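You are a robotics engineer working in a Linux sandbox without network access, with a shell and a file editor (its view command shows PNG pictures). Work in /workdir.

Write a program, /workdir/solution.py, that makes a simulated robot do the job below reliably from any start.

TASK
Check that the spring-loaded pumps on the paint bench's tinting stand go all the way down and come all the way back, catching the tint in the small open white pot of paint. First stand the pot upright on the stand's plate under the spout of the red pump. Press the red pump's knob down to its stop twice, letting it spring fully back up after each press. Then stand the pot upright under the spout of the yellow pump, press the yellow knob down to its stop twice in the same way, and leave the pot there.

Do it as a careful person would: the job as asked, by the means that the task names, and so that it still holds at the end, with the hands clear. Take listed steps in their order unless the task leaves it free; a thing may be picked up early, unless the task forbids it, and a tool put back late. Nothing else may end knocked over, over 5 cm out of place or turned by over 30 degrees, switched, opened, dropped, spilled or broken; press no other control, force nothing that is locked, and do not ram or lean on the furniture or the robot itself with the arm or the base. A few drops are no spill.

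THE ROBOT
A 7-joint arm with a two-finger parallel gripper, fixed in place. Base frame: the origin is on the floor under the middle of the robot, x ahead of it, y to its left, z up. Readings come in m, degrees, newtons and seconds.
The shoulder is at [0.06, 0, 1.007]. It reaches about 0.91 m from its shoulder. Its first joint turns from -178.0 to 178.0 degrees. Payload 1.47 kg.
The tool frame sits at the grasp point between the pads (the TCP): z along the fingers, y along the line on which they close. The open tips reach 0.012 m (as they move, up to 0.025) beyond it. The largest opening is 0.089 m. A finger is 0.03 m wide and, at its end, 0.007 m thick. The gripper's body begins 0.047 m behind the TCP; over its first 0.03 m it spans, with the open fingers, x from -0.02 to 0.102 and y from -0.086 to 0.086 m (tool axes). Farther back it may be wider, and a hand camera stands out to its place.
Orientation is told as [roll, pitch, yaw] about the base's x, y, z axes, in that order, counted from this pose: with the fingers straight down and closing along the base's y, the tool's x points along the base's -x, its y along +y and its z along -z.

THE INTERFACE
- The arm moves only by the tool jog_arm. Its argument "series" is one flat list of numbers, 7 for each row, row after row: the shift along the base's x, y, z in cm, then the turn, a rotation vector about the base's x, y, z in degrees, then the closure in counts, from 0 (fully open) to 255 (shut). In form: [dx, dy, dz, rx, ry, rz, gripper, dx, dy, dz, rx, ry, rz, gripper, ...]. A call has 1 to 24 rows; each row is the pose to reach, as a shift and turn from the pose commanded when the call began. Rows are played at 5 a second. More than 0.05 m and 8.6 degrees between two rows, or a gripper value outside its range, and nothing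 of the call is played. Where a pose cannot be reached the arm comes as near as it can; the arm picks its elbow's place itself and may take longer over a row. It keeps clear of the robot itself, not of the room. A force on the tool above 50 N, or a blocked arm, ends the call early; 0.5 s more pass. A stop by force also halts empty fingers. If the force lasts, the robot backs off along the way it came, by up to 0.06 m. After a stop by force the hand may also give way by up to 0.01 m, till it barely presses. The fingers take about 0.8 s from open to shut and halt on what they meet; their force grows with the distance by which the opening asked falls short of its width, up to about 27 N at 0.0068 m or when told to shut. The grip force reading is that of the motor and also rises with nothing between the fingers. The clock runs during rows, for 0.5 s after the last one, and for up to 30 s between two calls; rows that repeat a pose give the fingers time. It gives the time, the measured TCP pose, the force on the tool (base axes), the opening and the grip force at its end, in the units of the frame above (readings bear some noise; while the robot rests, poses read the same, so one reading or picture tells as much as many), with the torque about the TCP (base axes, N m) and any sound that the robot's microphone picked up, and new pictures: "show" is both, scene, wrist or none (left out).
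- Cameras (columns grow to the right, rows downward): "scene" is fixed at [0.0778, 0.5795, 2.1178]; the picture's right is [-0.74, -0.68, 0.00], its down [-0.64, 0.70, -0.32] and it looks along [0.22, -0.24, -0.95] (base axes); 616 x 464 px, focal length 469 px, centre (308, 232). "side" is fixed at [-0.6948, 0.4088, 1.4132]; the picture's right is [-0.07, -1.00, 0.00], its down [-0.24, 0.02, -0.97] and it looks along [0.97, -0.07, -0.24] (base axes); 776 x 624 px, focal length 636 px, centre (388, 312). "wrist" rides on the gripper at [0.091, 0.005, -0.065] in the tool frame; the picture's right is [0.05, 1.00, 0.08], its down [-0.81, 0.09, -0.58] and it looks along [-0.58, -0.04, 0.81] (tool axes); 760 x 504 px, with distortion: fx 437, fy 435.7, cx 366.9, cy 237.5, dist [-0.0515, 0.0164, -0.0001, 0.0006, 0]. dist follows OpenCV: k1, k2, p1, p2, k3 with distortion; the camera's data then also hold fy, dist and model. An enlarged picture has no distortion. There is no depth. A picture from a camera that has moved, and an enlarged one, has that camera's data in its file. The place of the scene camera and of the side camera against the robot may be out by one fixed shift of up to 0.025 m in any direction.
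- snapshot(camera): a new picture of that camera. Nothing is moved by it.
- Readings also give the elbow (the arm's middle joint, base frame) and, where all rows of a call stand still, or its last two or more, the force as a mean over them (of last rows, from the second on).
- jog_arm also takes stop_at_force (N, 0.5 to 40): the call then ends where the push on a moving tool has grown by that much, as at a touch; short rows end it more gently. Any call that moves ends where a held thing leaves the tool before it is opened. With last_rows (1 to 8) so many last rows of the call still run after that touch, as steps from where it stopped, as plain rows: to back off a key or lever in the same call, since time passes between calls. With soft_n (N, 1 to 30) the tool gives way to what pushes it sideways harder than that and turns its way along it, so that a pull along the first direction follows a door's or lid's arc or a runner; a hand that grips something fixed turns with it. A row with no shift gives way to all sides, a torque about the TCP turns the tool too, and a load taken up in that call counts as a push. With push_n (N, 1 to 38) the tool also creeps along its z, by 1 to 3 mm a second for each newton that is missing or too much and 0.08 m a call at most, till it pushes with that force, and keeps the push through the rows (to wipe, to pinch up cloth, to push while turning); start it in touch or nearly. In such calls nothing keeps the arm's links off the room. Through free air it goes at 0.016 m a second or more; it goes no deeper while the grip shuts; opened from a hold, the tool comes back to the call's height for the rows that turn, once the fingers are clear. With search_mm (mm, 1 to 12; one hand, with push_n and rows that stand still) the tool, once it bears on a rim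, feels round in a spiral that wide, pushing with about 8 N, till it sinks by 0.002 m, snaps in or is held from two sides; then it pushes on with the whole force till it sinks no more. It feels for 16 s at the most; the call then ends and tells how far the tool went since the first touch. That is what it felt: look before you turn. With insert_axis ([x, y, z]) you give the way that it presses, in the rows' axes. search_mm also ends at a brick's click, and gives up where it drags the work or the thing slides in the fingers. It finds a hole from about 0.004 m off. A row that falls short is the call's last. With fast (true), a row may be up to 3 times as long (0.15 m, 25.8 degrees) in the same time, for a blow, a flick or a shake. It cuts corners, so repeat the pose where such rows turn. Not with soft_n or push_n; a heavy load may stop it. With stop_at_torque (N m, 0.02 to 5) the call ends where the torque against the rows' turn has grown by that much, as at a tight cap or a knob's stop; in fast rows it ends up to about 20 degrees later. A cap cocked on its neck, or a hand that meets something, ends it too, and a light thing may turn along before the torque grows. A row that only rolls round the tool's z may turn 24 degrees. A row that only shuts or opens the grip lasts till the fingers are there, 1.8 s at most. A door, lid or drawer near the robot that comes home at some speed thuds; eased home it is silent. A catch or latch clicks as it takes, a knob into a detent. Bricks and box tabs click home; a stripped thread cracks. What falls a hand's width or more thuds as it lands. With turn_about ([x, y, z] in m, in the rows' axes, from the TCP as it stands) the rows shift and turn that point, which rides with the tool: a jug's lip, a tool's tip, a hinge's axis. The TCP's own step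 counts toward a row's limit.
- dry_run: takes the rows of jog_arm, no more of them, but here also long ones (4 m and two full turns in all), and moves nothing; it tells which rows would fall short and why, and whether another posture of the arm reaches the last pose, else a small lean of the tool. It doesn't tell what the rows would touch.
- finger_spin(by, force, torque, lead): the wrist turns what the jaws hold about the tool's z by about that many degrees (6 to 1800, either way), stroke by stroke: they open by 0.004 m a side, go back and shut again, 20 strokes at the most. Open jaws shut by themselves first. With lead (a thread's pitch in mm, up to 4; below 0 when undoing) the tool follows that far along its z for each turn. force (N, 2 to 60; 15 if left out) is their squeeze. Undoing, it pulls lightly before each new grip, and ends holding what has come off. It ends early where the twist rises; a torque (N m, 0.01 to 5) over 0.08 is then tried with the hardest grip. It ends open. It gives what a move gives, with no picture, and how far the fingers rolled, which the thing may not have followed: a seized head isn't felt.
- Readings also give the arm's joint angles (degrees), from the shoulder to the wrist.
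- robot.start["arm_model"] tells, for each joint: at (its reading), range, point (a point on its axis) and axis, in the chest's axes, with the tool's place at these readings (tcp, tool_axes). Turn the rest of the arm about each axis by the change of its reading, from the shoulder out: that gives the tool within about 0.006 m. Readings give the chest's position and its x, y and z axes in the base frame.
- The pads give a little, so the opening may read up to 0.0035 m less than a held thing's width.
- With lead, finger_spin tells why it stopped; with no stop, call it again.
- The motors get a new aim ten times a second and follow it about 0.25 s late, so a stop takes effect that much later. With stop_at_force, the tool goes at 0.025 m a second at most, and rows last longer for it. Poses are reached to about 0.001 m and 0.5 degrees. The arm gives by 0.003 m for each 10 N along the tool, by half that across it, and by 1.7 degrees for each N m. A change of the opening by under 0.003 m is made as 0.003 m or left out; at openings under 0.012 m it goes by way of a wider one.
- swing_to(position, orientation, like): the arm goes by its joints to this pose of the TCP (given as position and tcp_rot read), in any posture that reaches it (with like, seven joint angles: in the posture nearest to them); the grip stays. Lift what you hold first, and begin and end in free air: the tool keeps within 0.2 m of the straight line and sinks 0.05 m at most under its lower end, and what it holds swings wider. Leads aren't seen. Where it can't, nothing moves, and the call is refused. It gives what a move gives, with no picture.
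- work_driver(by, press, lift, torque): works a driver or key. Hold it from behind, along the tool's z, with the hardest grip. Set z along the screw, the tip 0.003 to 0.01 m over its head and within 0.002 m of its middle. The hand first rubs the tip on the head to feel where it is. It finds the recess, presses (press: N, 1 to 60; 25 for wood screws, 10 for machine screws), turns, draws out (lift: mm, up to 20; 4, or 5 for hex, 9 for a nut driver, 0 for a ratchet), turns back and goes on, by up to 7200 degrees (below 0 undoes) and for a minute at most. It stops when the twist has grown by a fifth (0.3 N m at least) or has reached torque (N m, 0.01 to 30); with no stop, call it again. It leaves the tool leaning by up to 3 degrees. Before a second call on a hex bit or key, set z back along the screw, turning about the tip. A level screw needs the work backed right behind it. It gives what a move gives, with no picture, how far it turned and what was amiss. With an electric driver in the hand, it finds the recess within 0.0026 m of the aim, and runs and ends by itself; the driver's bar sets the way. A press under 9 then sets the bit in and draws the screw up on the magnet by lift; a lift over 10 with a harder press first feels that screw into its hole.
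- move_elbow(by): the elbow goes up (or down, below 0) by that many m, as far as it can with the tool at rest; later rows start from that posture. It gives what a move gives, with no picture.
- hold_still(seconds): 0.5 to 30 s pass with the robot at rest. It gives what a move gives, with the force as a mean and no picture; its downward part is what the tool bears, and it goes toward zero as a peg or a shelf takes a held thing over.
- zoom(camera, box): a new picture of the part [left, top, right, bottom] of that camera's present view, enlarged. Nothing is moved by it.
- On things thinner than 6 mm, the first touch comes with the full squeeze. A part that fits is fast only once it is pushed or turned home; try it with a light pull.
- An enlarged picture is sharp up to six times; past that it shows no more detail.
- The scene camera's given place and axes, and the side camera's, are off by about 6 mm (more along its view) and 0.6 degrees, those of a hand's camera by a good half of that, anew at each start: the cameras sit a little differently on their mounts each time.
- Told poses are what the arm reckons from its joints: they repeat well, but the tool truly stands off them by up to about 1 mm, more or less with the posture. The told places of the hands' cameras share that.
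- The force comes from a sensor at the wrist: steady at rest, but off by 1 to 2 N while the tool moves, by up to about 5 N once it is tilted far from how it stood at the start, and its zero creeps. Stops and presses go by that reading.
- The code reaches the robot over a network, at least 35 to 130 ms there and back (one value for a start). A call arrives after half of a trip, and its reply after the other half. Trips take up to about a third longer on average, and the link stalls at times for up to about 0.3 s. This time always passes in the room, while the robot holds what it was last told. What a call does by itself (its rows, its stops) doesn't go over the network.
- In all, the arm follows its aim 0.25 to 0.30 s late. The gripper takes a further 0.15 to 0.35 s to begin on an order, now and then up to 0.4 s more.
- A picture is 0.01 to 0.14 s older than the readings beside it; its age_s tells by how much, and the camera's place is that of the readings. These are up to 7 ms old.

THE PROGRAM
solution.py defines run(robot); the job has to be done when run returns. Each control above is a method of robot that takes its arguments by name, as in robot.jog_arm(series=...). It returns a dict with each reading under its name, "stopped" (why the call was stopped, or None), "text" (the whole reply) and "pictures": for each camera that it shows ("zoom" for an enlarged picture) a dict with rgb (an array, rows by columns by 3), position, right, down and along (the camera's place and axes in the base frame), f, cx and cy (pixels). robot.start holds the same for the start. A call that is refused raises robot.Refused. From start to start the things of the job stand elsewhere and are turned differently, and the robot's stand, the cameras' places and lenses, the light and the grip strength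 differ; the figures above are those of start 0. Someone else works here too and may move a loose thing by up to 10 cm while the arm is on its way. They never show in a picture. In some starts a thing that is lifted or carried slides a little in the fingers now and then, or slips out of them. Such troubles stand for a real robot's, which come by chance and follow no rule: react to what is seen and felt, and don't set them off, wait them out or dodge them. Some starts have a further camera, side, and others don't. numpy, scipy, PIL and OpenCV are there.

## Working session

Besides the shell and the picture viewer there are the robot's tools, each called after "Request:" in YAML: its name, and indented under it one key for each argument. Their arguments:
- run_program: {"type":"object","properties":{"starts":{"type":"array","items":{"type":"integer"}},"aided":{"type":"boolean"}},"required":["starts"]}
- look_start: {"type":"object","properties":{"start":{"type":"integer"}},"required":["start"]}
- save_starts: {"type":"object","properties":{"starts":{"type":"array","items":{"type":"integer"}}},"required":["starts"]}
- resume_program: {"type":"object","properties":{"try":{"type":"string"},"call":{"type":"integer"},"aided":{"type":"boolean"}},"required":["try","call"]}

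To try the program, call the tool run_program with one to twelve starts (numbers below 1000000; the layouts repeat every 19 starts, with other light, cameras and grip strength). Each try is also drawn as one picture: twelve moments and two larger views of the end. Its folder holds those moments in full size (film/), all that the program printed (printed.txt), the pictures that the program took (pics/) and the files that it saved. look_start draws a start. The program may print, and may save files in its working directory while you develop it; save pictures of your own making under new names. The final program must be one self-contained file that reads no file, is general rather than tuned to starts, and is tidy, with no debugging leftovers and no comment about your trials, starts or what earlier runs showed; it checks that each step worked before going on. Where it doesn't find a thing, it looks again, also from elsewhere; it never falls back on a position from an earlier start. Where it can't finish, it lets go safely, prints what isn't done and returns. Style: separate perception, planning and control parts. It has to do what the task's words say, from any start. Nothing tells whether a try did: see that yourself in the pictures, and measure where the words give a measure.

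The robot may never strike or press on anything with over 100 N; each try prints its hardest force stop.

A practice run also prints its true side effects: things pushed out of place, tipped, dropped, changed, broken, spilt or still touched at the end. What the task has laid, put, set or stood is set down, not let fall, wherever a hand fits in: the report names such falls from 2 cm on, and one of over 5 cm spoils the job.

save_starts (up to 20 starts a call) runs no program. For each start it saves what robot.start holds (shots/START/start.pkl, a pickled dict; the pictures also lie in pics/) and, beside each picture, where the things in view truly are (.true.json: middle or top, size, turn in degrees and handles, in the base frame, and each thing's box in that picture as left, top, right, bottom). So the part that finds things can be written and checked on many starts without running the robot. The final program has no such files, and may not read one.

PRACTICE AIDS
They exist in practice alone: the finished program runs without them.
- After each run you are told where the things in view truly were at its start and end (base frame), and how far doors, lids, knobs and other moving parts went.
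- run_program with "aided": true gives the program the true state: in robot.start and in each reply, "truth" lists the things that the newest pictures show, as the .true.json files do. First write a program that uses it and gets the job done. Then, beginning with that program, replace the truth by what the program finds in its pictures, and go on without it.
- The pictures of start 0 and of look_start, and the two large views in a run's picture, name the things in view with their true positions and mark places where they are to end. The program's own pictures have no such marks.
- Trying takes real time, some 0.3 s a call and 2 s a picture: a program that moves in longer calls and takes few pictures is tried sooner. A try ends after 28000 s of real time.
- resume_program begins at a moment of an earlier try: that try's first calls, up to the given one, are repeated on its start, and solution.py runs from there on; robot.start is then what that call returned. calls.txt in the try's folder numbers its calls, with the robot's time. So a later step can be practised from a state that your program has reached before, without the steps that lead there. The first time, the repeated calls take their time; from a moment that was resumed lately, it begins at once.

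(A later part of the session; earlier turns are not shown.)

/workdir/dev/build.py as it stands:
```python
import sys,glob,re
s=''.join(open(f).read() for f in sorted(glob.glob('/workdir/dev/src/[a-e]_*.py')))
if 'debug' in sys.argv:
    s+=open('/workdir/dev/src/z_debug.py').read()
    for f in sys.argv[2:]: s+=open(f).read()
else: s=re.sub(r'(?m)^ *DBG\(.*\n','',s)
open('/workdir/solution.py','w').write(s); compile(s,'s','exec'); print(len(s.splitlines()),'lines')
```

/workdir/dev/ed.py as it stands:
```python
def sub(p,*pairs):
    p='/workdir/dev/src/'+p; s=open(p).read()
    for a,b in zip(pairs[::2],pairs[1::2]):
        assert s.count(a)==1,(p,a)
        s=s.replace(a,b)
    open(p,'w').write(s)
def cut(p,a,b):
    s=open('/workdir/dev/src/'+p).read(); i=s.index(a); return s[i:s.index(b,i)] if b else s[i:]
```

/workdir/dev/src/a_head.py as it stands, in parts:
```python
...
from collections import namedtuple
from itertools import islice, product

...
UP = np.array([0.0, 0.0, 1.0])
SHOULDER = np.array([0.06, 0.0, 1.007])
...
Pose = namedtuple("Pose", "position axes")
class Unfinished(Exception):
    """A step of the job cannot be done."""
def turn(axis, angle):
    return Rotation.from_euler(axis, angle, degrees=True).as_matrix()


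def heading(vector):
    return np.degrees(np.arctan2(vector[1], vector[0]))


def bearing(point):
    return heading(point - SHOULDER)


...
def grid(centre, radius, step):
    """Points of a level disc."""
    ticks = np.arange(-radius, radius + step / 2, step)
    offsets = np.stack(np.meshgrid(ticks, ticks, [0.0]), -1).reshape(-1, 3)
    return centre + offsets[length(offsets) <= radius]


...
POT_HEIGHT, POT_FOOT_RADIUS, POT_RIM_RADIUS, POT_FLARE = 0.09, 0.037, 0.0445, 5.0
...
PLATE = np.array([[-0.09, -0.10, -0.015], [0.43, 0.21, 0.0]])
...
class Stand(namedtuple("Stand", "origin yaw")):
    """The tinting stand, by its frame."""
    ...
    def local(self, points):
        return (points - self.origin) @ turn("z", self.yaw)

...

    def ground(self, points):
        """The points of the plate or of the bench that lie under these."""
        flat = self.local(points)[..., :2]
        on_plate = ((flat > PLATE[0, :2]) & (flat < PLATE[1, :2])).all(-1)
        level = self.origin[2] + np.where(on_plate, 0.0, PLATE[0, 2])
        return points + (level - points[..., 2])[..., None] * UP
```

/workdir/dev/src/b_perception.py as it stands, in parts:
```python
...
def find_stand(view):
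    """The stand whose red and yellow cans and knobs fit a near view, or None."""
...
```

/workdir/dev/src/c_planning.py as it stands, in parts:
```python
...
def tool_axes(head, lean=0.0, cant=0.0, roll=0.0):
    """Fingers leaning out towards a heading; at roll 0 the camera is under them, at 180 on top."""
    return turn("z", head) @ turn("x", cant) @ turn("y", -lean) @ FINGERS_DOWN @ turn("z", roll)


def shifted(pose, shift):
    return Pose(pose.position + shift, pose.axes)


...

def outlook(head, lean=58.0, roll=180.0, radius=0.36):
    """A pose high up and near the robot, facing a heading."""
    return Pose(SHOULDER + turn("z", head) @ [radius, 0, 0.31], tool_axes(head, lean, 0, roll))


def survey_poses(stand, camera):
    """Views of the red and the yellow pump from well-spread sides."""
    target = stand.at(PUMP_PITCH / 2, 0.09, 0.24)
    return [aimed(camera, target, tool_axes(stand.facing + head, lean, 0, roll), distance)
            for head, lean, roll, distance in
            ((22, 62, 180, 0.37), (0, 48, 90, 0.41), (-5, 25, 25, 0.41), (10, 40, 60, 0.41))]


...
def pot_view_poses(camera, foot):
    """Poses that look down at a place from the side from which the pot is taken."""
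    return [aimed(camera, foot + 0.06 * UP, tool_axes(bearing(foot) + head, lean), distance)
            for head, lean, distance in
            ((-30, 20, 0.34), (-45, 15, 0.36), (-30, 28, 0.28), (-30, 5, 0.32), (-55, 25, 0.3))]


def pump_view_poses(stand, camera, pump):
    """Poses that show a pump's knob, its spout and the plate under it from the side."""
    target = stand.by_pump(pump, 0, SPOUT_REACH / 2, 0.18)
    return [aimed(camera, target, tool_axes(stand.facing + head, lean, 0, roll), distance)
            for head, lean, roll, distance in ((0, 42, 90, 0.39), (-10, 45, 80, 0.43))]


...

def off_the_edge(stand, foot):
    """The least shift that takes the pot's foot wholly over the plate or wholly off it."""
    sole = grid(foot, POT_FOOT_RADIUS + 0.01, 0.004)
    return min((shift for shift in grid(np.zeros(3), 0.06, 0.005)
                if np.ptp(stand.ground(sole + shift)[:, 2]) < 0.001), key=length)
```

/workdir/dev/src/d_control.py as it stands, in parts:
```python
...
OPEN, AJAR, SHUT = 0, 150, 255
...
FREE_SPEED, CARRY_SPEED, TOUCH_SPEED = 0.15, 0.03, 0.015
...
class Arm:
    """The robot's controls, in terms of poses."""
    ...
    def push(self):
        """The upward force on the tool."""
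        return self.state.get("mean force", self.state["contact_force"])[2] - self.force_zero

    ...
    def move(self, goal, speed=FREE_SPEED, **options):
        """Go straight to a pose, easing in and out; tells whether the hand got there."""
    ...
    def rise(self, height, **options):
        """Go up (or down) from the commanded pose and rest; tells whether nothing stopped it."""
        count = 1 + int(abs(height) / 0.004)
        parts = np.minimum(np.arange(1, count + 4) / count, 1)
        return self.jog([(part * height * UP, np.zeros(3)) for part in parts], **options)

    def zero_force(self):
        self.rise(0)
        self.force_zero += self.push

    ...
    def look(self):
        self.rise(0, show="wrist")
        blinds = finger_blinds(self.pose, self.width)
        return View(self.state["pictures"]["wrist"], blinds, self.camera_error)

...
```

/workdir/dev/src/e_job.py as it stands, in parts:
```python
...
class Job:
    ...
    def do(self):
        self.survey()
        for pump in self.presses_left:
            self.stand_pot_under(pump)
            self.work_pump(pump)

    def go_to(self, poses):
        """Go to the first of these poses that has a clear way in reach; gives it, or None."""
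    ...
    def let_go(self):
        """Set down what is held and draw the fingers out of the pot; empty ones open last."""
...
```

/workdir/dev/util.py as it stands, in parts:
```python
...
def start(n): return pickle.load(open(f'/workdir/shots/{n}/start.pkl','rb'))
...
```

```bash
cd /workdir; grep -n "push_n" runs/*/solution.py | cut -c1-200; grep -h "push_n\|blocked" runs/00[5-9]*/printed.txt | cut -c1-420 | head; cat > dev/t_comp.py <<'E'
import sys,re,glob,numpy as np
num=lambda s:[float(x) for x in re.findall(r'-?\d+\.?\d*(?:e-?\d+)?',s)]
for d in sorted(sum([glob.glob(f'/workdir/runs/{a}*') for a in sys.argv[1:]],[])):
    S=[]
    for l in open(d+'/printed.txt'):
        m=re.search(r' q (\[[^]]*\])',l)
        if m: q=eval(m.group(1))
        if '# step' in l: S.append(num(l))
        if '# pressed' in l:
            S=np.array(S); i=np.argmax(S[:,1]>1); cmd=np.cumsum([0]+[4 if 3<f<25 else 2.5 for f in S[i:-1,1]]); s=S[i:]
            k,b=np.polyfit(s[:-1,0],s[:-1,1],1)
            print(d[14:],q,'compl %.2f'%np.polyfit(s[:,1],cmd-s[:,0],1)[0],'k %.2f b %.1f end %.1f %.1f'%(k,b,*s[-1])); S=[]
E
python dev/t_comp.py 014
```

```text
runs/007_start12/solution.py:105:            A.o=robot.jog_arm(series=[0,0,0,0,0,0,255]*10,push_n=n,insert_axis=[0,0,-1]); A.log('push%d'%n)
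runs/007_start13/solution.py:105:            A.o=robot.jog_arm(series=[0,0,0,0,0,0,255]*10,push_n=n,insert_axis=[0,0,-1]); A.log('push%d'%n)
press 87.9 stopped in row 3: the arm was blocked (hand on something outside); the commanded pose is now the measured one [0.513, -0.5136, 1.2242] F [3.57, -1.4, 35.42] T [-0.03, -0.08, 0.08] w 0.0 19.5 q [-16, 11, -36, 87, 13, 33, -7] pot [0.412, -0.396, 0.935] 0 [0.0033, -0.0, -0.0] []
press2 107.4 stopped in row 21: the arm was blocked (hand on something outside); the commanded pose is now the measured one [0.5137, -0.5141, 1.2244] F [-1.5, 2.2, 9.4] T [-0.05, -0.07, 0.04] w 0.0 20.2 q [-17, 12, -35, 85, 13, 36, -8] pot [0.412, -0.396, 0.935] 0 [0.0035, -0.0, -0.0] []
press2 206.9 stopped in row 21: the arm was blocked (hand on something outside); the commanded pose is now the measured one [0.388, -0.624, 1.2234] F [1.5, -3.5, 8.4] T [-0.3, -0.05, -0.06] w 0.0 20.1 q [-83, 15, 26, 79, -13, 38, 7] pot [0.285, -0.508, 0.935] 0 [-0.0, 0.004, -0.0] []
push34 72.1 stopped in row 10: the arm was blocked (hand on something outside); the commanded pose is now the measured one [0.5577, -0.4618, 1.2249] F [6.0, -4.79, 32.66] T [0.01, 0.19, -0.08] w 0.0 22.0 q [-38, 17, -6, 66, 2, 59, -1] pot [0.442, -0.351, 0.939] 0 [0.0071, -0.0, -0.0] []
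push38 75.2 stopped in row 10: the arm was blocked (hand on something outside); the commanded pose is now the measured one [0.556, -0.4604, 1.2242] F [2.35, -0.86, 25.5] T [-0.05, 0.01, -0.05] w 0.0 22.4 q [-37, 13, -6, 75, 2, 51, -1] pot [0.442, -0.351, 0.939] 0 [0.0076, -0.0, -0.0] []
stopped in row 10: the arm was blocked (hand on something outside); the commanded pose is now the measured one
push34 184.4 stopped in row 10: the arm was blocked (hand on something outside); the commanded pose is now the measured one [0.4393, -0.5818, 1.2261] F [4.92, -4.84, 32.7] T [-0.13, 0.05, -0.14] w 0.0 22.0 q [-40, 18, -21, 69, 10, 53, -4] pot [0.325, -0.474, 0.939] 0 [-0.0, 0.0058, -0.0] []
push38 187.5 stopped in row 10: the arm was blocked (hand on something outside); the commanded pose is now the measured one [0.4382, -0.5804, 1.225] F [1.18, 0.73, 25.66] T [-0.11, -0.18, 0.07] w 0.0 21.7 q [-39, 14, -21, 77, 9, 44, -4] pot [0.325, -0.474, 0.939] 0 [-0.0, 0.0064, -0.0] []
stopped in row 10: the arm was blocked (hand on something outside); the commanded pose is now the measured one
X 53 err 44.0 [0.4395, -0.5825, 1.2258] [4.63, -5.19, 32.9] [-0.3, 38.1, 122.7] [  3.8  -7.8  -0.7  16.   -2.1 -12.4  -0.3] stopped in row 4: the arm was blocked (hand on something outside); the commanded pose is now the measured one
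014_start11 [2, 31, -83, 66, 42, 80, -19] compl 0.73 k 2.00 b 3.5 end 12.1 31.9
014_start11 [2, 29, -80, 66, 39, 79, -17] compl 0.73 k 1.99 b 0.3 end 13.8 31.8
014_start11 [78, -29, -116, 57, -34, 80, 14] compl 0.83 k 2.18 b 0.9 end 13.8 34.7
014_start11 [72, -22, -119, 67, -27, 69, 13] compl 0.87 k 2.18 b 3.7 end 12.4 33.9
014_start18 [3, 39, -82, 56, 53, 81, -20] compl 0.80 k 2.09 b 2.7 end 13.2 33.7
014_start18 [3, 38, -80, 57, 51, 79, -19] compl 0.78 k 2.12 b 2.6 end 12.9 34.4
014_start18 [-8, 35, -76, 61, 47, 71, -19] compl 0.83 k 1.32 b 1.2 end 12.9 23.6
014_start18 [-9, 33, -73, 61, 44, 70, -18] compl 0.84 k 1.35 b 1.3 end 12.8 23.6
014_start9 [-83, 31, 69, 64, -42, 63, 18] compl 0.89 k 1.99 b 2.0 end 13.2 32.0
014_start9 [-85, 37, 80, 62, -52, 68, 21] compl 0.84 k 2.01 b 2.1 end 12.8 32.0
014_start9 [-97, 35, 74, 61, -48, 67, 19] compl 0.84 k 1.34 b 1.3 end 12.9 23.6
014_start9 [-96, 33, 70, 61, -44, 65, 18] compl 0.88 k 1.31 b 2.5 end 12.3 22.6
```

```bash
cd /workdir; cat > dev/x_max.py <<'E'


def _run(robot):
    robot.start['pictures']=robot.snapshot(camera='wrist')['pictures']
    arm=Arm(robot); arm.closure=SHUT; arm.zero_force(); d=0
    while arm.push<44:
        step=.004 if arm.push<32 else .002
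        if not arm.rise(-step): break
        d+=step; last=arm.push
    print('RESULT',d,last,arm.state['stopped'])
E
python dev/build.py debug dev/x_max.py; grep "press/zero_force" runs/014_start9/printed.txt runs/014_start11/printed.txt | cut -c1-60
```

```text
906 lines
runs/014_start9/printed.txt:128 press/zero_force/rise 226.7 
runs/014_start9/printed.txt:167 press/zero_force/rise 273.3 
runs/014_start9/printed.txt:244 press/zero_force/rise 392.4 
runs/014_start9/printed.txt:280 press/zero_force/rise 435.6 
runs/014_start11/printed.txt:62 press/zero_force/rise 116.3 
runs/014_start11/printed.txt:91 press/zero_force/rise 161.5 
runs/014_start11/printed.txt:158 press/zero_force/rise 276.9
runs/014_start11/printed.txt:189 press/zero_force/rise 321.8
```

Request:
resume_program:
  try: "014_start11"
  call: 188

```text
start 11: the program ran to its end; ended at 349 s after 19 calls; force stops 0; side effects: tinter yellow is still touched; picture: runs/015_start11/film.png
truly, at the start (base frame, m): tinting pot middle [0.497, -0.208, 0.917], turned 179.0 degrees; red tint stand top [0.358, -0.352, 0.887], turned -139.0 degrees; red tint pump middle [0.432, -0.436, 1.177], slid to -0.0 (shut 0.0, open 0.013); yellow tint stand top [0.23, -0.464, 0.887], turned -139.0 degrees; yellow tint pump middle [0.304, -0.548, 1.177], slid to -0.0 (shut 0.0, open 0.013)
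truly, at the end (base frame, m): tinting pot middle [0.229, -0.463, 0.932], turned 130.0 degrees; red tint stand top [0.358, -0.352, 0.887], turned -139.0 degrees; red tint pump middle [0.432, -0.436, 1.177], slid to -0.0 (shut 0.0, open 0.013); yellow tint stand top [0.23, -0.464, 0.887], turned -139.0 degrees; yellow tint pump middle [0.304, -0.548, 1.164], slid to 0.013 (shut 0.0, open 0.013); black tint pump middle [0.176, -0.66, 1.177], slid to -0.0 (shut 0.0, open 0.013)
truly, parts that move: red tint pump slides from 0 (shut) to 13 (open) mm: -0 at the start, -0 to 13 on the way, -0 at the end; yellow tint pump slides from 0 (shut) to 13 (open) mm: -0 at the start, -0 to 13 on the way, 13 at the end; black tint pump slides from 0 (shut) to 13 (open) mm: -0 at the start, -0 to -0 on the way, -0 at the end
.05] w 0.0 q [65, -17, -117, 78, -23, 59, 12] 
17 run/_run/rise 345.7 [0.3364, -0.583, 1.2122] F [-2.33, -0.31, 40.51] T [-0.25, 0.09, -0.07] w 0.0 q [65, -17, -117, 78, -23, 59, 13] 
18 run/_run/rise 347.1 [0.3364, -0.583, 1.2121] F [-2.71, -0.32, 43.02] T [-0.24, 0.09, -0.06] w 0.0 q [65, -17, -117, 78, -23, 58, 13] 
19 run/_run/rise 348.5 [0.3364, -0.5829, 1.2121] F [-2.91, -0.45, 45.46] T [-0.26, 0.09, -0.06] w 0.0 q [65, -17, -117, 78, -23, 58, 13] 
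RESULT 0.058000000000000024 45.65 None
                                                                                                                                                                                                                                                                                                                                                                                                                                                                                                                                                                                                                                                                                                                                                                                                                                                                                                                                                                                                                                                                                                                                                                                                                                                                                                                                                                                                                                                                                                                                                                                                                                                                                                                                                                                                                                                                                                                                                                                                                                                                                .
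```

```bash
cd /workdir; cat dev/src/d_control.py dev/src/e_job.py
```

```text
# ----------------------------------------------------------------- control

OPEN, AJAR, SHUT = 0, 150, 255
ROW_TIME, ROW_TURN, MOST_ROWS = 0.2, 8.0, 24
FREE_SPEED, CARRY_SPEED, TOUCH_SPEED = 0.15, 0.03, 0.015
SPARE_REACH = 0.022
MOST_PRESS_FORCE = 43.0
STOP_STIFFNESS = 7000.0  # N/m: far stiffer than a pump's spring


class Arm:
    """The robot's controls, in terms of poses."""

    def __init__(self, robot):
        self.robot = robot
        self.state = robot.start
        self.closure = OPEN
        self.force_zero = 0.0
        self.camera_error = np.zeros(3)
        view, (position, axes) = View(robot.start["pictures"]["wrist"]), self.pose
        self.camera = Pose(axes.T @ (view.eye - position), axes.T @ view.axes.T)

    @property
    def pose(self):
        return Pose(np.array(self.state["position"], float),
                    turn("xyz", self.state["tcp_rot"]) @ FINGERS_DOWN)

    @property
    def width(self):
        return self.state["width"]

    @property
    def push(self):
        """The upward force on the tool."""
        return self.state.get("mean force", self.state["contact_force"])[2] - self.force_zero

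    @property
    def holds_pot(self):
        return self.closure == SHUT and 0.0015 < self.width < 0.02

    def series(self, steps):
        return [float(number) for shift, rotation in steps
                for number in (*(100 * shift), *rotation, self.closure)]

    def jog(self, steps, **options):
        """Play (shift, rotation) steps; tells whether nothing stopped them."""
        self.state = self.robot.jog_arm(series=self.series(steps), **options)
        return not self.state["stopped"]

    def can_follow(self, way):
        """Whether the arm can go along these poses and still have some reach to spare."""
        beyond = shifted(way[-1], SPARE_REACH * unit(way[-1].position - SHOULDER))
        steps = [difference(self.pose, pose) for pose in (*way, beyond)]
        return "would fall short" not in self.robot.dry_run(series=self.series(steps))

    def move(self, goal, speed=FREE_SPEED, **options):
        """Go straight to a pose, easing in and out; tells whether the hand got there."""
        shift, rotation = difference(self.pose, goal)
        count = 2 + int(1.5 * max(length(shift) / (speed * ROW_TIME), length(rotation) / ROW_TURN))
        parts = np.linspace(0, 1, count + 1)
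        parts = parts ** 2 * (3 - 2 * parts)
        for first in range(0, count, MOST_ROWS):
            rows = parts[first + 1:first + 1 + MOST_ROWS] - parts[first]
            if not self.jog([(part * shift, part * rotation) for part in rows], **options):
                return False
        return length(goal.position - self.pose.position) < 0.008

    def rise(self, height, **options):
        """Go up (or down) from the commanded pose and rest; tells whether nothing stopped it."""
        count = 1 + int(abs(height) / 0.004)
        parts = np.minimum(np.arange(1, count + 4) / count, 1)
        return self.jog([(part * height * UP, np.zeros(3)) for part in parts], **options)

    def zero_force(self):
        self.rise(0)
        self.force_zero += self.push

    def grip(self, closure):
        self.closure = closure
        self.rise(0)

    def look(self):
        self.rise(0, show="wrist")
        blinds = finger_blinds(self.pose, self.width)
        return View(self.state["pictures"]["wrist"], blinds, self.camera_error)

    def brace(self):
        """Swing the elbow out to the side, where the arm gives least under a downward push."""
        for drop in (0.01, 0.02, 0.04) * 4:
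            if abs(self.state["joint angles"][2]) < 60:
                self.state = self.robot.move_elbow(by=-drop)

    def unbrace(self):
        self.state = self.robot.move_elbow(by=0.1)

    def set_down(self):
        """Lower the held pot till its ground has taken its weight; tells whether it has."""
        if self.push < -1:
            self.move(shifted(self.pose, -0.06 * UP), TOUCH_SPEED, stop_at_force=2)
        for _ in range(30):
            self.rise(-0.001)
            if self.push > -0.3:
                return True
        return False

    def press(self):
        """From just over a knob, push it down and let it come up; tells whether it bottomed."""
        self.zero_force()
        start = touch = self.pose.position[2]
        depth, travel, at_stop = 0.0, 0.0, False
        while not at_stop and self.push < MOST_PRESS_FORCE and self.pose.position[2] > start - 0.04:
            height, push = self.pose.position[2], self.push
            step = 0.004 if 3 < push < 25 else 0.0025
            if push < 1:
                touch = height - step / 2
            if not self.rise(-step):
                depth = start - self.pose.position[2]
                break
            depth += step
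            travel = touch - self.pose.position[2]
            at_stop = self.push - push > max(1.5, STOP_STIFFNESS * (height - self.pose.position[2]))
            DBG('step', travel * 1000, self.push, at_stop)
        self.rise(depth)
        return travel > KNOB_STROKE * (0.6 if at_stop else 0.92)

# --------------------------------------------------------------------- job

PRESSES = 2
WELL_PLACED, UNDER_SPOUT = 0.008, 0.015  # of the pot's middle from the spout's line
ATTEMPTS = 8


class Job:
    def __init__(self, robot):
        self.arm = Arm(robot)
        self.scene = View(robot.start["pictures"]["scene"])
        self.stand = None
        self.targets = {}
        self.pot_place = None
        self.presses_left = {pump: PRESSES for pump in PUMPS[:2]}

    def do(self):
        self.survey()
        for pump in self.presses_left:
            self.stand_pot_under(pump)
            self.work_pump(pump)

    def go_to(self, poses):
        """Go to the first of these poses that has a clear way in reach; gives it, or None."""
        for pose in poses:
            if clearance(self.stand, pose) < 0.005:
                continue
            ways = islice(routes(self.stand, self.arm.pose, pose), 3)
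            way = next(filter(self.arm.can_follow, ways), None)
            if way and all(self.arm.move(step) for step in way):
                return pose
        return None

    def look_round(self):
        """Find the stand with the hand's camera, first where the scene camera suggests."""
        arm = self.arm
        hint = spot_stand(self.scene)
        ahead = bearing(hint.at(PUMP_PITCH / 2, SPOUT_REACH, 0)) if hint else 0.0
        arm.move(shifted(arm.pose, 0.07 * UP))
        unwinding = 90 if arm.state["joint angles"][6] < 0 else 270
        arm.move(outlook((bearing(arm.pose.position) + ahead) / 2, 10, unwinding, 0.28))
        for head in (ahead, ahead / 2, 0, 35, 70, 20, -35, -70):
            arm.move(outlook(head))
            view = arm.look()
            stand = find_stand(view)
            if stand:
                return view, stand
        raise Unfinished("the tinting stand was not found")

    def survey(self):
        """Measure the stand and its spouts, and with them the error of the hand's camera."""
        sightings = [self.look_round()]
        self.stand = sightings[0][1]
        for pose in survey_poses(self.stand, self.arm.camera):
            if len(sightings) < 4 and self.go_to([pose]):
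                view = self.arm.look()
                stand = find_stand(view)
                if stand and length(stand.origin - self.stand.origin) < 0.04:
                    sightings.append((view, stand))
        if len(sightings) < 2:
            raise Unfinished("the tinting stand was not seen from a second side")
        self.stand, self.arm.camera_error = merge_sightings(sightings)
        DBG('merged', self.stand.origin, self.stand.yaw, self.arm.camera_error)
        self.targets = {pump: self.stand.by_pump(pump) + spout_offset(sightings, pump)
                        for pump in self.presses_left}

    def search_pot(self):
        """Look for the pot where it last was, then all over the bench, then from other sides."""
        places = bench_places(self.stand)
        if self.pot_place is not None:
            places.insert(0, self.pot_place)
        for first, place in product((0, 1), places):
            if self.go_to(pot_view_poses(self.arm.camera, place)[first:]):
                pot = find_pot(self.arm.look(), self.stand, place, 0.3)
                if pot:
                    self.pot_place = pot.foot
                    return pot
        raise Unfinished("no standing pot was found")

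    def close_in(self, pot, target):
        """Bring the fingers over the pot's wall, following the pot if it is not quite there.

        Gives the pot, the pinch and the pose that puts the pot down; None if the pot has gone.
        """
        placed = pot.stood_on(target)
        for pinch in pinches(self.stand, pot):
            end = next(pinches(self.stand, placed, [pinch.side], [pinch.lean]), None)
            for _ in range(3):
                if not end or not self.go_to([drawn_out(pinch.on(pot))]):
                    break
                expected, pot = pot, find_pot(self.arm.look(), self.stand, pot.foot, 0.025)
                if not pot or clearance(self.stand, pinch.on(pot)) < MARGIN / 2:
                    return None
                if length(pot.rim - expected.rim) < 0.006:
                    return pot, pinch, end.on(placed)
        raise Unfinished("the hand cannot get at the pot")

    def carry(self, pot, stages):
        """Carry the gripped pot; if it slides in the fingers, stop over the nearest flat ground."""
        arm = self.arm
        gripped, width = arm.pose, arm.width
        for stage in stages:
            arrived = arm.move(stage, CARRY_SPEED, stop_at_force=8)
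            sag = pot_sag(arm.look(), pot.carried(gripped, arm.pose))
            hangs_free = arrived and arm.push < -1.5
            if not hangs_free or sag > CARRY_HEIGHT / 2 or abs(arm.width - width) > 0.002:
                aside = off_the_edge(self.stand, pot.carried(gripped, arm.pose).foot)
                DBG('SLID', sag, arm.push, width, arm.width, aside)
                if arm.holds_pot and length(aside) > 0.001:
                    for shift in (max(sag, 0.01) * UP, aside):
                        arm.move(shifted(arm.pose, shift), CARRY_SPEED, stop_at_force=8)
                return

    def let_go(self):
        """Set down what is held and draw the fingers out of the pot; empty ones open last."""
        arm = self.arm
        if arm.holds_pot:
            if not arm.set_down():
                raise Unfinished("nothing takes the pot's weight")
            arm.grip(AJAR)
        self.pot_place = self.stand.ground(arm.pose.position)
        arm.move(drawn_out(arm.pose), CARRY_SPEED)
        arm.grip(AJAR)

    def move_pot(self, pot, target):
        """One attempt to pick the pot up and stand it on the target."""
        arm = self.arm
        plan = self.close_in(pot, target)
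        if plan is None:
            return
        pot, pinch, end = plan
        arm.zero_force()
        if arm.move(pinch.on(pot), TOUCH_SPEED, stop_at_force=4):
            arm.grip(SHUT)
        if arm.holds_pot:
            self.carry(pot, carry_route(self.stand, pot, pinch, end))
        self.let_go()

    def stand_pot_under(self, pump):
        target = self.targets[pump]
        self.arm.grip(AJAR)
        for _ in range(ATTEMPTS):
            pot = self.search_pot()
            if pot.stands_at(target, WELL_PLACED):
                return
            self.move_pot(pot, target)
        raise Unfinished(f"the pot could not be stood under the {pump} spout")

    def inspect(self, pump):
        """See that the pot is under the spout, or put it back; gives how far the knob is sunk."""
        for _ in range(3):
            for pose in pump_view_poses(self.stand, self.arm.camera, pump):
                if self.go_to([pose]):
                    view = self.arm.look()
                    pot = find_pot(view, self.stand, self.targets[pump], 0.03)
                    depth = knob_depth(view, self.stand, pump)
                    if pot and pot.stands_at(self.targets[pump], UNDER_SPOUT) and depth is not None:
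                        return depth
            self.stand_pot_under(pump)
        raise Unfinished(f"the {pump} pump was not seen with the pot under its spout")

    def press_knob(self, pump):
        """One press; tells whether the knob went down to its stop."""
        arm = self.arm
        arm.grip(SHUT)
        hover = self.go_to([shifted(pose, 0.03 * UP) for pose in press_poses(self.stand, pump)])
        if not hover:
            raise Unfinished(f"the {pump} knob is out of reach")
        arm.brace()
        bottomed = arm.move(shifted(hover, -0.022 * UP), CARRY_SPEED) and arm.press()
        DBG('pressed', bottomed)
        arm.move(hover, CARRY_SPEED)
        arm.unbrace()
        return bottomed

    def work_pump(self, pump):
        at_rest = self.inspect(pump)
        for _ in range(2 * PRESSES):
            if self.press_knob(pump):
                self.presses_left[pump] -= 1
            if self.inspect(pump) > at_rest + 0.002:
                raise Unfinished(f"the {pump} knob did not come all the way back")
            if not self.presses_left[pump]:
                return
        raise Unfinished(f"the {pump} knob does not go down to its stop")


def run(robot):
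    job = Job(robot)
    try:
        job.do()
        print("Done: both pumps went down to their stops and came back twice.")
    except (Unfinished, robot.Refused) as reason:
        print(f"Not done: {reason}. Presses still to make: {job.presses_left}.")
```

```bash
cd /workdir/dev; python - <<'E'
from ed import *
sub('d_control.py',cut('d_control.py','    def brace','    def press'),'''    @property
    def elbow_rise(self):
        """With the arm reaching out: 1 with the elbow on top, 0 with it out to the side."""
        _, pitch, roll = np.radians(self.state["joint angles"][:3])
        return np.sign(pitch) * np.cos(roll)

    def brace(self):
        """Swing the elbow out to the side, where the arm gives least under a downward push."""
        for drop in (0.01, 0.02, 0.03) * 4:
            if self.elbow_rise > 0.45:
                self.state = self.robot.move_elbow(by=-drop)

    def unbrace(self):
        for _ in range(3):
            if self.elbow_rise < 0.75:
                self.state = self.robot.move_elbow(by=0.1)

    def relax(self):
        """Take a posture that is far from the joints' ends; the tool needs free air all round."""
        like = [bearing(self.pose.position), -35, 0, 100, 0, 90, -60]
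        self.state = self.robot.swing_to(position=self.state["position"],
                                         orientation=self.state["tcp_rot"], like=like)

    def set_down(self):
        """Lower the held pot till its ground has taken its weight; tells whether it has."""
        if self.push < -1:
            self.move(shifted(self.pose, -0.06 * UP), TOUCH_SPEED, stop_at_force=2)
        self.rise(0)
        for _ in range(30):
            if self.push > -0.3:
                return True
            self.rise(-0.001)
        return False

''')
sub('c_planning.py',cut('c_planning.py','def outlook','def survey_poses'),'''def aloft(head, lean, roll, radius=0.28):
    """A pose high up and near the robot, facing a heading."""
    return Pose(SHOULDER + turn("z", head) @ [radius, 0, 0.31], tool_axes(head, lean, 0, roll))


def outlook(camera, head):
    """A pose from which the camera, on top of the hand, overlooks the bench."""
    camera_tilt = np.degrees(np.arccos(camera.axes[2, 2]))
    return aloft(head, 36 + camera_tilt, 180, 0.36)


''',cut('c_planning.py','def off_the_edge',None),'''def off_the_edge(stand, foot):
    """The least shift after which the pot can stand flat: well onto the plate, or clear of it."""
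    middle, sole = grid(foot, 0.025, 0.004), grid(foot, POT_FOOT_RADIUS + 0.015, 0.004)
    return min((shift for shift in grid(np.zeros(3), 0.06, 0.005)
                if stand.over_plate(middle + shift).all()
                or not stand.over_plate(sole + shift).any()), key=length)

''')
sub('a_head.py',cut('a_head.py','    def ground',None),'''    def over_plate(self, points):
        flat = self.local(points)[..., :2]
        return ((flat > PLATE[0, :2]) & (flat < PLATE[1, :2])).all(-1)

    def ground(self, points):
        """The points of the plate or of the bench that lie under these."""
        level = self.origin[2] + np.where(self.over_plate(points), 0.0, PLATE[0, 2])
        return points + (level - points[..., 2])[..., None] * UP

''')
sub('e_job.py','ATTEMPTS = 8','ATTEMPTS = 12',
cut('e_job.py','        arm.move(shifted(arm.pose, 0.07 * UP))','        raise Unfinished("the tinting stand was not found")'),'''        unwinding = 90 if arm.state["joint angles"][6] < 0 else 270
        halfway = aloft((bearing(arm.pose.position) + ahead) / 2, 10, unwinding)
        if not (arm.move(shifted(arm.pose, 0.07 * UP)) and arm.move(halfway)):
            arm.relax()
        for head in (ahead, ahead - 15, ahead + 15, 0, 25, 50, 70, 12, -25, -50, -70):
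            if not arm.move(outlook(arm.camera, head)):
                arm.relax()
            view = arm.look()
            stand = find_stand(view)
            if stand:
                return view, stand
''',
cut('e_job.py','\n\ndef run',None),'''
    def withdraw(self):
        """Put down whatever is held and take the hand up and away from the bench."""
        if self.arm.holds_pot:
            self.let_go()
        head = bearing(self.arm.pose.position)
        return self.stand and self.go_to([aloft(head, 20, roll) for roll in (90, 0, 180)])


def run(robot):
    job = Job(robot)
    try:
        job.do()
        print("Done: both pumps went down to their stops and came back twice.")
    except (Unfinished, robot.Refused) as reason:
        print(f"Not done: {reason}. Presses still to make: {job.presses_left}.")
        with suppress(Unfinished, robot.Refused):
            job.withdraw()
''',
'''    def look_round(self):''','''    def reach(self, poses):
        """Like go_to, with a second try from a fresh posture."""
        pose = self.go_to(poses)
        if pose is None and self.withdraw():
            self.arm.relax()
            pose = self.go_to(poses)
        return pose

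    def look_round(self):''',
'hover = self.go_to(','hover = self.reach(',
'''                if self.go_to([pose]):
                    view = self.arm.look()
                    pot =''','''                if self.reach([pose]):
                    view = self.arm.look()
                    pot =''',
'if self.go_to(pot_view_poses(','if self.reach(pot_view_poses(')
sub('a_head.py','from itertools','from contextlib import suppress\nfrom itertools')
E
cat > x_relax.py <<'E'


def _run(robot):
    robot.start['pictures']={**robot.snapshot(camera='wrist')['pictures'],**robot.snapshot(camera='scene')['pictures']}
    job=Job(robot); job.arm.closure=SHUT; job.stand=Stand(np.array([0.358,-0.352,0.887]),-139.)
    print('withdraw',job.withdraw()); job.arm.relax(); print(job.arm.state['text'][:400]); job.arm.relax()
    print(job.go_to(pump_view_poses(job.stand,job.arm.camera,'yellow')))
E
cd ..; python dev/build.py debug dev/x_relax.py
```

```text
946 lines
```

Request:
resume_program:
  try: "014_start11"
  call: 188

```text
start 11: the program ran to its end; ended at 333 s after 8 calls; force stops 0; side effects: tinter yellow was pressed out of turn; picture: runs/016_start11/film.png
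truly, at the start (base frame, m): tinting pot middle [0.497, -0.208, 0.917], turned 179.0 degrees; red tint stand top [0.358, -0.352, 0.887], turned -139.0 degrees; red tint pump middle [0.432, -0.436, 1.177], slid to -0.0 (shut 0.0, open 0.013); yellow tint stand top [0.23, -0.464, 0.887], turned -139.0 degrees; yellow tint pump middle [0.304, -0.548, 1.177], slid to -0.0 (shut 0.0, open 0.013)
truly, at the end (base frame, m): tinting pot middle [0.229, -0.463, 0.932], turned 130.0 degrees; red tint stand top [0.358, -0.352, 0.887], turned -139.0 degrees; red tint pump middle [0.432, -0.436, 1.177], slid to -0.0 (shut 0.0, open 0.013); yellow tint pump middle [0.304, -0.548, 1.177], slid to -0.0 (shut 0.0, open 0.013); black tint pump middle [0.176, -0.66, 1.177], slid to -0.0 (shut 0.0, open 0.013)
truly, parts that move: red tint pump slides from 0 (shut) to 13 (open) mm: -0 at the start, -0 to -0 on the way, -0 at the end; yellow tint pump slides from 0 (shut) to 13 (open) mm: -0 at the start, -0 to -0 on the way, -0 at the end; black tint pump slides from 0 (shut) to 13 (open) mm: -0 at the start, -0 to -0 on the way, -0 at the end
7]
chest axes: [[1.0, 0.0, 0.0], [0.0, 1.0, 0.0], [0.0, 0.0, 1.0]]
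6 run/_run/relax 330.2 [0.1793, -0.253, 1.317] F [0.1, 0.5, -0.2] T [-0.07, 0.02, -0.01] w 0.0 q [-45, -35, -7, 93, -8, 102, -81] 
8 _run/go_to/move 332.7 [0.1941, -0.322, 1.2691] F [0.5, 1.3, -0.2] T [-0.18, 0.04, -0.13] w 0.0 q [-19, -57, -24, 120, -27, 70, -82] 
Pose(position=array([ 0.1938, -0.3223,  1.2693]), axes=array([[ 0.7547,  0.4875,  0.439 ],
       [ 0.6561, -0.5609, -0.505 ],
       [-0.    ,  0.6691, -0.7431]]))
                                                                                                                                                                                                                                                                                                                                                                                                                                                                                                                                                                                                                                                                                                                                                                                                                                                                                                                                                                                                                                                                                                                                                                                                                                                                                                                                                                                                                                                                                                                                                                                                                                                                                                                                                                                                                                                                                                                                                                                                                                                 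                               .
```

```bash
cd /workdir; cut -c1-220 runs/016_start11/printed.txt | head -40
```

```text
0 start 320.4 [0.3366, -0.5841, 1.2314] F [0.4, 0.7, -0.2] T [-0.1, 0.06, -0.06] w 0.0 q [73, -22, -120, 67, -26, 69, 12] 
4 withdraw/go_to/move 325.3 [0.1796, -0.2526, 1.317] F [0.2, 0.5, 0.0] T [-0.06, 0.03, -0.03] w 0.0 q [69, 39, -163, 92, 21, 106, -111] 
withdraw Pose(position=array([ 0.1798, -0.2531,  1.317 ]), axes=array([[ 0.9038,  0.4022,  0.1464],
       [ 0.428 , -0.8493, -0.3091],
       [-0.    ,  0.342 , -0.9397]]))
5 run/_run/relax 329.3 [0.1793, -0.2528, 1.3171] F [0.2, 0.5, -0.3] T [-0.07, 0.03, -0.01] w 0.0 q [-45, -36, -7, 93, -8, 102, -81] 
t: 329.3
position: [0.1793, -0.2528, 1.3171]
tcp_rot: [20.0, -0.1, -154.8]
contact_force: [0.2, 0.5, -0.3]
wrist_torque: [-0.07, 0.03, -0.01]
width: 0.0
grasp_force: 22.9
joint angles: [-45.6, -36.0, -7.4, 93.2, -8.9, 102.7, -81.1]
elbow: [-0.0361, 0.0878, 1.275]
chest position: [0.0001, -0.0, 1.007]
chest axes: [[1.0, 0.0, 0.0], [0.0, 1.0, 0.0], [0.0, 0.0, 1.0]]
6 run/_run/relax 330.2 [0.1793, -0.253, 1.317] F [0.1, 0.5, -0.2] T [-0.07, 0.02, -0.01] w 0.0 q [-45, -35, -7, 93, -8, 102, -81] 
8 _run/go_to/move 332.7 [0.1941, -0.322, 1.2691] F [0.5, 1.3, -0.2] T [-0.18, 0.04, -0.13] w 0.0 q [-19, -57, -24, 120, -27, 70, -82] 
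Pose(position=array([ 0.1938, -0.3223,  1.2693]), axes=array([[ 0.7547,  0.4875,  0.439 ],
       [ 0.6561, -0.5609, -0.505 ],
       [-0.    ,  0.6691, -0.7431]]))
                                                                                                                                                                                                                            
```

```bash
cd /workdir; python dev/build.py debug; python -c "
import random
random.seed(1)
print([random.randrange(100,52000)*19+k for k in range(19)])"
```

```text
939 lines
[169195, 710658, 952928, 80468, 319508, 148718, 618798, 949437, 561591, 589940, 813248, 474593, 984003, 263334, 118783, 609383, 37199, 487291, 540777]
```

Request:
run_program:
  starts: [169195,710620,80465,319507,148713,618816,949436,561571,589920,813133,474592,984154]
  aided: true

```text
start 169195: the program ran to its end; ended at 357 s after 212 calls; force stops 0; side effects: none; picture: runs/017_start169195/film.png
truly, at the start (base frame, m): tinting pot middle [0.033, 0.553, 0.927], turned -90.0 degrees; red tint stand top [0.321, 0.376, 0.897], turned -44.0 degrees; red tint pump middle [0.399, 0.457, 1.187], slid to -0.0 (shut 0.0, open 0.013); yellow tint stand top [0.443, 0.258, 0.897], turned -44.0 degrees; yellow tint pump middle [0.521, 0.339, 1.187], slid to -0.0 (shut 0.0, open 0.013); black tint pump middle [0.643, 0.221, 1.187], slid to -0.0 (shut 0.0, open 0.013)
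truly, at the end (base frame, m): tinting pot middle [0.442, 0.256, 0.942], turned -152.0 degrees; red tint stand top [0.321, 0.376, 0.897], turned -44.0 degrees; red tint pump middle [0.399, 0.457, 1.187], slid to -0.0 (shut 0.0, open 0.013); yellow tint stand top [0.443, 0.258, 0.897], turned -44.0 degrees; yellow tint pump middle [0.521, 0.339, 1.187], slid to -0.0 (shut 0.0, open 0.013); black tint pump middle [0.643, 0.221, 1.187], slid to -0.0 (shut 0.0, open 0.013)
truly, parts that move: red tint pump slides from 0 (shut) to 13 (open) mm: -0 at the start, -0 to 13 on the way, -0 at the end; yellow tint pump slides from 0 (shut) to 13 (open) mm: -0 at the start, -0 to 13 on the way, -0 at the end; black tint pump slides from 0 (shut) to 13 (open) mm: -0 at the start, -0 to -0 on the way, -0 at the end
.209, 1.2941] F [-0.2, 0.4, 0.1] T [-0.06, -0.03, -0.02] w 0.0 q [27, -48, 2, 118, 13, 69, -105] pot [0.442, 0.256, 0.942] 0 [-0.0, -0.0, -0.0] 
212 inspect/look/rise 356.6 [0.3195, 0.2092, 1.2938] F [-0.16, 0.31, 0.1] T [-0.05, -0.04, -0.02] w 0.0 q [27, -48, 2, 118, 13, 69, -105] pot [0.442, 0.256, 0.942] 0 [-0.0, -0.0, -0.0] 
   # pot [0.443  0.2572 0.9871] 0.077 1.0 -0.0 0.98 0.969
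   # knob [0.318  0.3759 0.8987 0.001 ] 0.962
Done: both pumps went down to their stops and came back twice.
                                                                                                                                                                                                                                                                                                                                                                                                                                                                                                                                                                                                                                                                                                                                                                                                                                                                                                                                                                                                                                                                                                                                                                                                                                                                                                                                                                                                                                                                                                                                                                                                                                                                                                                                                                                                                                                                                                                                                                                                                                                                                .

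start 710620: the program ran to its end; ended at 371 s after 224 calls; force stops 0; side effects: none; picture: runs/017_start710620/film.png
truly, at the start (base frame, m): tinting pot middle [0.5, 0.063, 0.919], turned -136.0 degrees; red tint stand top [0.489, -0.254, 0.889], turned -128.0 degrees; red tint pump middle [0.577, -0.323, 1.179], slid to -0.0 (shut 0.0, open 0.013); yellow tint stand top [0.383, -0.387, 0.889], turned -128.0 degrees; yellow tint pump middle [0.472, -0.457, 1.179], slid to -0.0 (shut 0.0, open 0.013)
truly, at the end (base frame, m): tinting pot middle [0.382, -0.387, 0.934], turned 164.0 degrees; red tint stand top [0.489, -0.254, 0.889], turned -128.0 degrees; red tint pump middle [0.577, -0.323, 1.179], slid to -0.0 (shut 0.0, open 0.013); yellow tint stand top [0.383, -0.387, 0.889], turned -128.0 degrees; yellow tint pump middle [0.472, -0.457, 1.179], slid to -0.0 (shut 0.0, open 0.013); black tint pump middle [0.366, -0.59, 1.179], slid to -0.0 (shut 0.0, open 0.013)
truly, parts that move: red tint pump slides from 0 (shut) to 13 (open) mm: -0 at the start, -0 to 13 on the way, -0 at the end; yellow tint pump slides from 0 (shut) to 13 (open) mm: -0 at the start, -0 to 13 on the way, -0 at the end; black tint pump slides from 0 (shut) to 13 (open) mm: -0 at the start, -0 to -0 on the way, -0 at the end
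6] F [-0.2, 0.0, -0.3] T [-0.01, -0.08, 0.0] w 0.0 q [-27, -38, -8, 114, -7, 61, -86] pot [0.382, -0.387, 0.934] 0 [-0.0, -0.0, -0.0] 
224 inspect/look/rise 370.6 [0.36, -0.2641, 1.2925] F [-0.21, -0.03, -0.27] T [-0.02, -0.09, -0.01] w 0.0 q [-27, -38, -8, 114, -7, 61, -86] pot [0.382, -0.387, 0.934] 0 [-0.0, -0.0, -0.0] 
   # pot [ 0.3817 -0.3888  0.978 ] 0.058 0.999 -0.0 1.0 1.0
   # knob [ 0.4866 -0.2508  0.8899  0.0008] 0.932
Done: both pumps went down to their stops and came back twice.
                                                                                                                                                                                                                                                                                                                                                                                                                                                                                                                                                                                                                                                                                                                                                                                                                                                                                                                                                                                                                                                                                                                                                                                                                                                                                                                                                                                                                                                                                                                                                                                                                                                                                                                                                                                                                                                                                                                                                                              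                                                                                                  .

start 80465: the program ran to its end; ended at 427 s after 246 calls; force stops 0; side effects: none; picture: runs/017_start80465/film.png
truly, at the start (base frame, m): tinting pot middle [0.033, 0.553, 0.927], turned -90.0 degrees; red tint stand top [0.321, 0.376, 0.897], turned -44.0 degrees; red tint pump middle [0.399, 0.457, 1.187], slid to -0.0 (shut 0.0, open 0.013); yellow tint stand top [0.443, 0.258, 0.897], turned -44.0 degrees; yellow tint pump middle [0.521, 0.339, 1.187], slid to -0.0 (shut 0.0, open 0.013); black tint pump middle [0.643, 0.221, 1.187], slid to -0.0 (shut 0.0, open 0.013)
truly, at the end (base frame, m): tinting pot middle [0.442, 0.256, 0.942], turned -150.0 degrees; red tint stand top [0.321, 0.376, 0.897], turned -44.0 degrees; red tint pump middle [0.399, 0.457, 1.187], slid to -0.0 (shut 0.0, open 0.013); yellow tint stand top [0.443, 0.258, 0.897], turned -44.0 degrees; yellow tint pump middle [0.521, 0.339, 1.187], slid to -0.0 (shut 0.0, open 0.013); black tint pump middle [0.643, 0.221, 1.187], slid to -0.0 (shut 0.0, open 0.013)
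truly, parts that move: red tint pump slides from 0 (shut) to 13 (open) mm: -0 at the start, -0 to 13 on the way, -0 at the end; yellow tint pump slides from 0 (shut) to 13 (open) mm: -0 at the start, -0 to 13 on the way, -0 at the end; black tint pump slides from 0 (shut) to 13 (open) mm: -0 at the start, -0 to -0 on the way, -0 at the end
.2306, 1.2774] F [-0.8, -0.6, 0.0] T [0.05, -0.09, -0.04] w 0.0 q [30, -51, 4, 123, 12, 67, -101] pot [0.442, 0.256, 0.942] 0 [-0.0, -0.0, -0.0] 
246 inspect/look/rise 427.0 [0.2951, 0.2308, 1.2776] F [-0.68, -0.29, -0.13] T [0.04, -0.08, -0.04] w 0.0 q [30, -51, 5, 122, 12, 67, -101] pot [0.442, 0.256, 0.942] 0 [-0.0, -0.0, -0.0] 
   # pot [0.4419 0.2557 0.9873] 0.06 1.001 0.0 1.0 1.0
   # knob [0.3172 0.3749 0.8977 0.0005] 0.959
Done: both pumps went down to their stops and came back twice.
                                                                                                                                                                                                                                                                                                                                                                                                                                                                                                                                                                                                                                                                                                                                                                                                                                                                                                                                                                                                                                                                                                                                                                                                                                                                                                                                                                                                                                                                                                                                                                                                                       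                                                                                                                                                                                                                                                                                                                                                                                                                                                         .

start 319507: the program ran to its end; ended at 422 s after 262 calls; force stops 0; side effects: none; picture: runs/017_start319507/film.png
truly, at the start (base frame, m): tinting pot middle [0.61, -0.326, 0.923], turned 131.0 degrees; red tint stand top [0.377, -0.396, 0.893], turned -140.0 degrees; red tint pump middle [0.449, -0.483, 1.183], slid to -0.0 (shut 0.0, open 0.013); yellow tint stand top [0.247, -0.505, 0.893], turned -140.0 degrees; yellow tint pump middle [0.319, -0.592, 1.183], slid to -0.0 (shut 0.0, open 0.013)
truly, at the end (base frame, m): tinting pot middle [0.246, -0.508, 0.938], turned 78.0 degrees; red tint stand top [0.377, -0.396, 0.893], turned -140.0 degrees; red tint pump middle [0.449, -0.483, 1.183], slid to -0.0 (shut 0.0, open 0.013); yellow tint stand top [0.247, -0.505, 0.893], turned -140.0 degrees; yellow tint pump middle [0.319, -0.592, 1.183], slid to -0.0 (shut 0.0, open 0.013); black tint pump middle [0.188, -0.701, 1.183], slid to -0.0 (shut 0.0, open 0.013)
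truly, parts that move: red tint pump slides from 0 (shut) to 13 (open) mm: -0 at the start, -0 to 13 on the way, -0 at the end; yellow tint pump slides from 0 (shut) to 13 (open) mm: -0 at the start, -0 to 13 on the way, -0 at the end; black tint pump slides from 0 (shut) to 13 (open) mm: -0 at the start, -0 to -0 on the way, -0 at the end
 F [-0.2, -0.2, -0.3] T [0.01, -0.04, 0.03] w 0.0 q [-38, -35, -17, 111, -6, 60, -95] pot [0.246, -0.508, 0.938] 0 [-0.0, -0.0, -0.0] 
262 inspect/look/rise 422.4 [0.2634, -0.3738, 1.2914] F [-0.24, -0.26, -0.31] T [0.02, -0.05, 0.04] w 0.0 q [-38, -35, -17, 111, -6, 60, -95] pot [0.246, -0.508, 0.938] 0 [-0.0, -0.0, -0.0] 
   # pot [ 0.2474 -0.5099  0.9824] 0.088 0.997 -0.0 1.0 1.0
   # knob [ 0.3769 -0.3941  0.8935  0.0007] 0.95
Done: both pumps went down to their stops and came back twice.
                                                                                                                                                                                                                                                                                                                                                                                                                                                                                                                                                                                                                                                                                                                                                                                                                                                                                                                                                                                                                                                                                                                                                                                                                                                                                                                                                                                                                                                                                                                                                                                                                       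                                                                                                                                                                                                                                                                                                                                                                                                                                                         .

start 148713: the program ran to its end; ended at 396 s after 232 calls; force stops 0; side effects: none; picture: runs/017_start148713/film.png
truly, at the start (base frame, m): tinting pot middle [0.033, 0.553, 0.927], turned -90.0 degrees; red tint stand top [0.321, 0.376, 0.897], turned -44.0 degrees; red tint pump middle [0.399, 0.457, 1.187], slid to -0.0 (shut 0.0, open 0.013); yellow tint stand top [0.443, 0.258, 0.897], turned -44.0 degrees; yellow tint pump middle [0.521, 0.339, 1.187], slid to -0.0 (shut 0.0, open 0.013); black tint pump middle [0.643, 0.221, 1.187], slid to -0.0 (shut 0.0, open 0.013)
truly, at the end (base frame, m): tinting pot middle [0.44, 0.256, 0.942], turned -156.0 degrees; red tint stand top [0.321, 0.376, 0.897], turned -44.0 degrees; red tint pump middle [0.399, 0.457, 1.187], slid to -0.0 (shut 0.0, open 0.013); yellow tint stand top [0.443, 0.258, 0.897], turned -44.0 degrees; yellow tint pump middle [0.521, 0.339, 1.187], slid to -0.0 (shut 0.0, open 0.013); black tint pump middle [0.643, 0.221, 1.187], slid to -0.0 (shut 0.0, open 0.013)
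truly, parts that move: red tint pump slides from 0 (shut) to 13 (open) mm: -0 at the start, -0 to 13 on the way, -0 at the end; yellow tint pump slides from 0 (shut) to 13 (open) mm: -0 at the start, -0 to 13 on the way, -0 at the end; black tint pump slides from 0 (shut) to 13 (open) mm: -0 at the start, -0 to -0 on the way, -0 at the end
0.2175, 1.2956] F [-0.3, -0.2, 0.0] T [0.02, -0.02, -0.01] w 0.0 q [44, -47, -3, 118, 0, 67, -94] pot [0.44, 0.256, 0.942] 0 [-0.0, -0.0, -0.0] 
232 inspect/look/rise 396.3 [0.3195, 0.2176, 1.2956] F [-0.14, 0.25, -0.12] T [0.0, -0.02, -0.03] w 0.0 q [44, -47, -3, 118, 0, 67, -94] pot [0.44, 0.256, 0.942] 0 [-0.0, -0.0, -0.0] 
   # pot [0.4383 0.2552 0.9864] 0.078 1.001 0.0 0.942 0.942
   # knob [0.315  0.3746 0.8985 0.0011] 0.972
Done: both pumps went down to their stops and came back twice.
                                                                                                                                                                                                                                                                                                                                                                                                                                                                                                                                                                                                                                                                                                                                                                                                                                                                                                                                                                                                                                                                                                                                                                                                                                                                                                                                                                                                                                                                                                                                                                                                                       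                                                                                                                                                                                                                                                                                                                                                                                                                                                         .

start 618816: the program ran to its end; ended at 414 s after 247 calls; force stops 0; side effects: none; picture: runs/017_start618816/film.png
truly, at the start (base frame, m): tinting pot middle [0.588, -0.065, 0.923], turned 156.0 degrees; red tint stand top [0.367, -0.364, 0.892], turned -142.0 degrees; red tint pump middle [0.437, -0.452, 1.183], slid to -0.0 (shut 0.0, open 0.013); yellow tint stand top [0.234, -0.469, 0.892], turned -142.0 degrees; yellow tint pump middle [0.304, -0.557, 1.183], slid to -0.0 (shut 0.0, open 0.013)
truly, at the end (base frame, m): tinting pot middle [0.233, -0.472, 0.938], turned 84.0 degrees; red tint stand top [0.367, -0.364, 0.892], turned -142.0 degrees; red tint pump middle [0.437, -0.452, 1.183], slid to -0.0 (shut 0.0, open 0.013); yellow tint stand top [0.234, -0.469, 0.892], turned -142.0 degrees; yellow tint pump middle [0.304, -0.557, 1.183], slid to -0.0 (shut 0.0, open 0.013); black tint pump middle [0.17, -0.663, 1.183], slid to -0.0 (shut 0.0, open 0.013)
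truly, parts that move: red tint pump slides from 0 (shut) to 13 (open) mm: -0 at the start, -0 to 13 on the way, -0 at the end; yellow tint pump slides from 0 (shut) to 13 (open) mm: -0 at the start, -0 to 13 on the way, -0 at the end; black tint pump slides from 0 (shut) to 13 (open) mm: -0 at the start, -0 to -0 on the way, -0 at the end
 F [0.7, 0.0, -0.5] T [-0.01, 0.06, -0.06] w 0.0 q [-28, -44, -22, 111, -16, 68, -89] pot [0.233, -0.472, 0.938] 0 [-0.0, -0.0, -0.0] 
247 inspect/look/rise 414.3 [0.2078, -0.3497, 1.3049] F [0.77, 0.03, -0.5] T [-0.01, 0.05, -0.06] w 0.0 q [-29, -44, -22, 111, -16, 68, -89] pot [0.233, -0.472, 0.938] 0 [-0.0, -0.0, -0.0] 
   # pot [ 0.2332 -0.475   0.9823] 0.091 0.999 -0.0 1.0 1.0
   # knob [ 0.3657 -0.3617  0.8943  0.0009] 0.925
Done: both pumps went down to their stops and came back twice.
                                                                                                                                                                                                                                                                                                                                                                                                                                                                                                                                                                                                                                                                                                                                                                                                                                                                                                                                                                                                                                                                                                                                                                                                                                                                                                                                                                                                                                                                                                                                                                                                                       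                                                                                                                                                                                                                                                                                                                                                                                                                                                         .

start 949436: the program ran to its end; ended at 366 s after 210 calls; force stops 0; side effects: none; picture: runs/017_start949436/film.png
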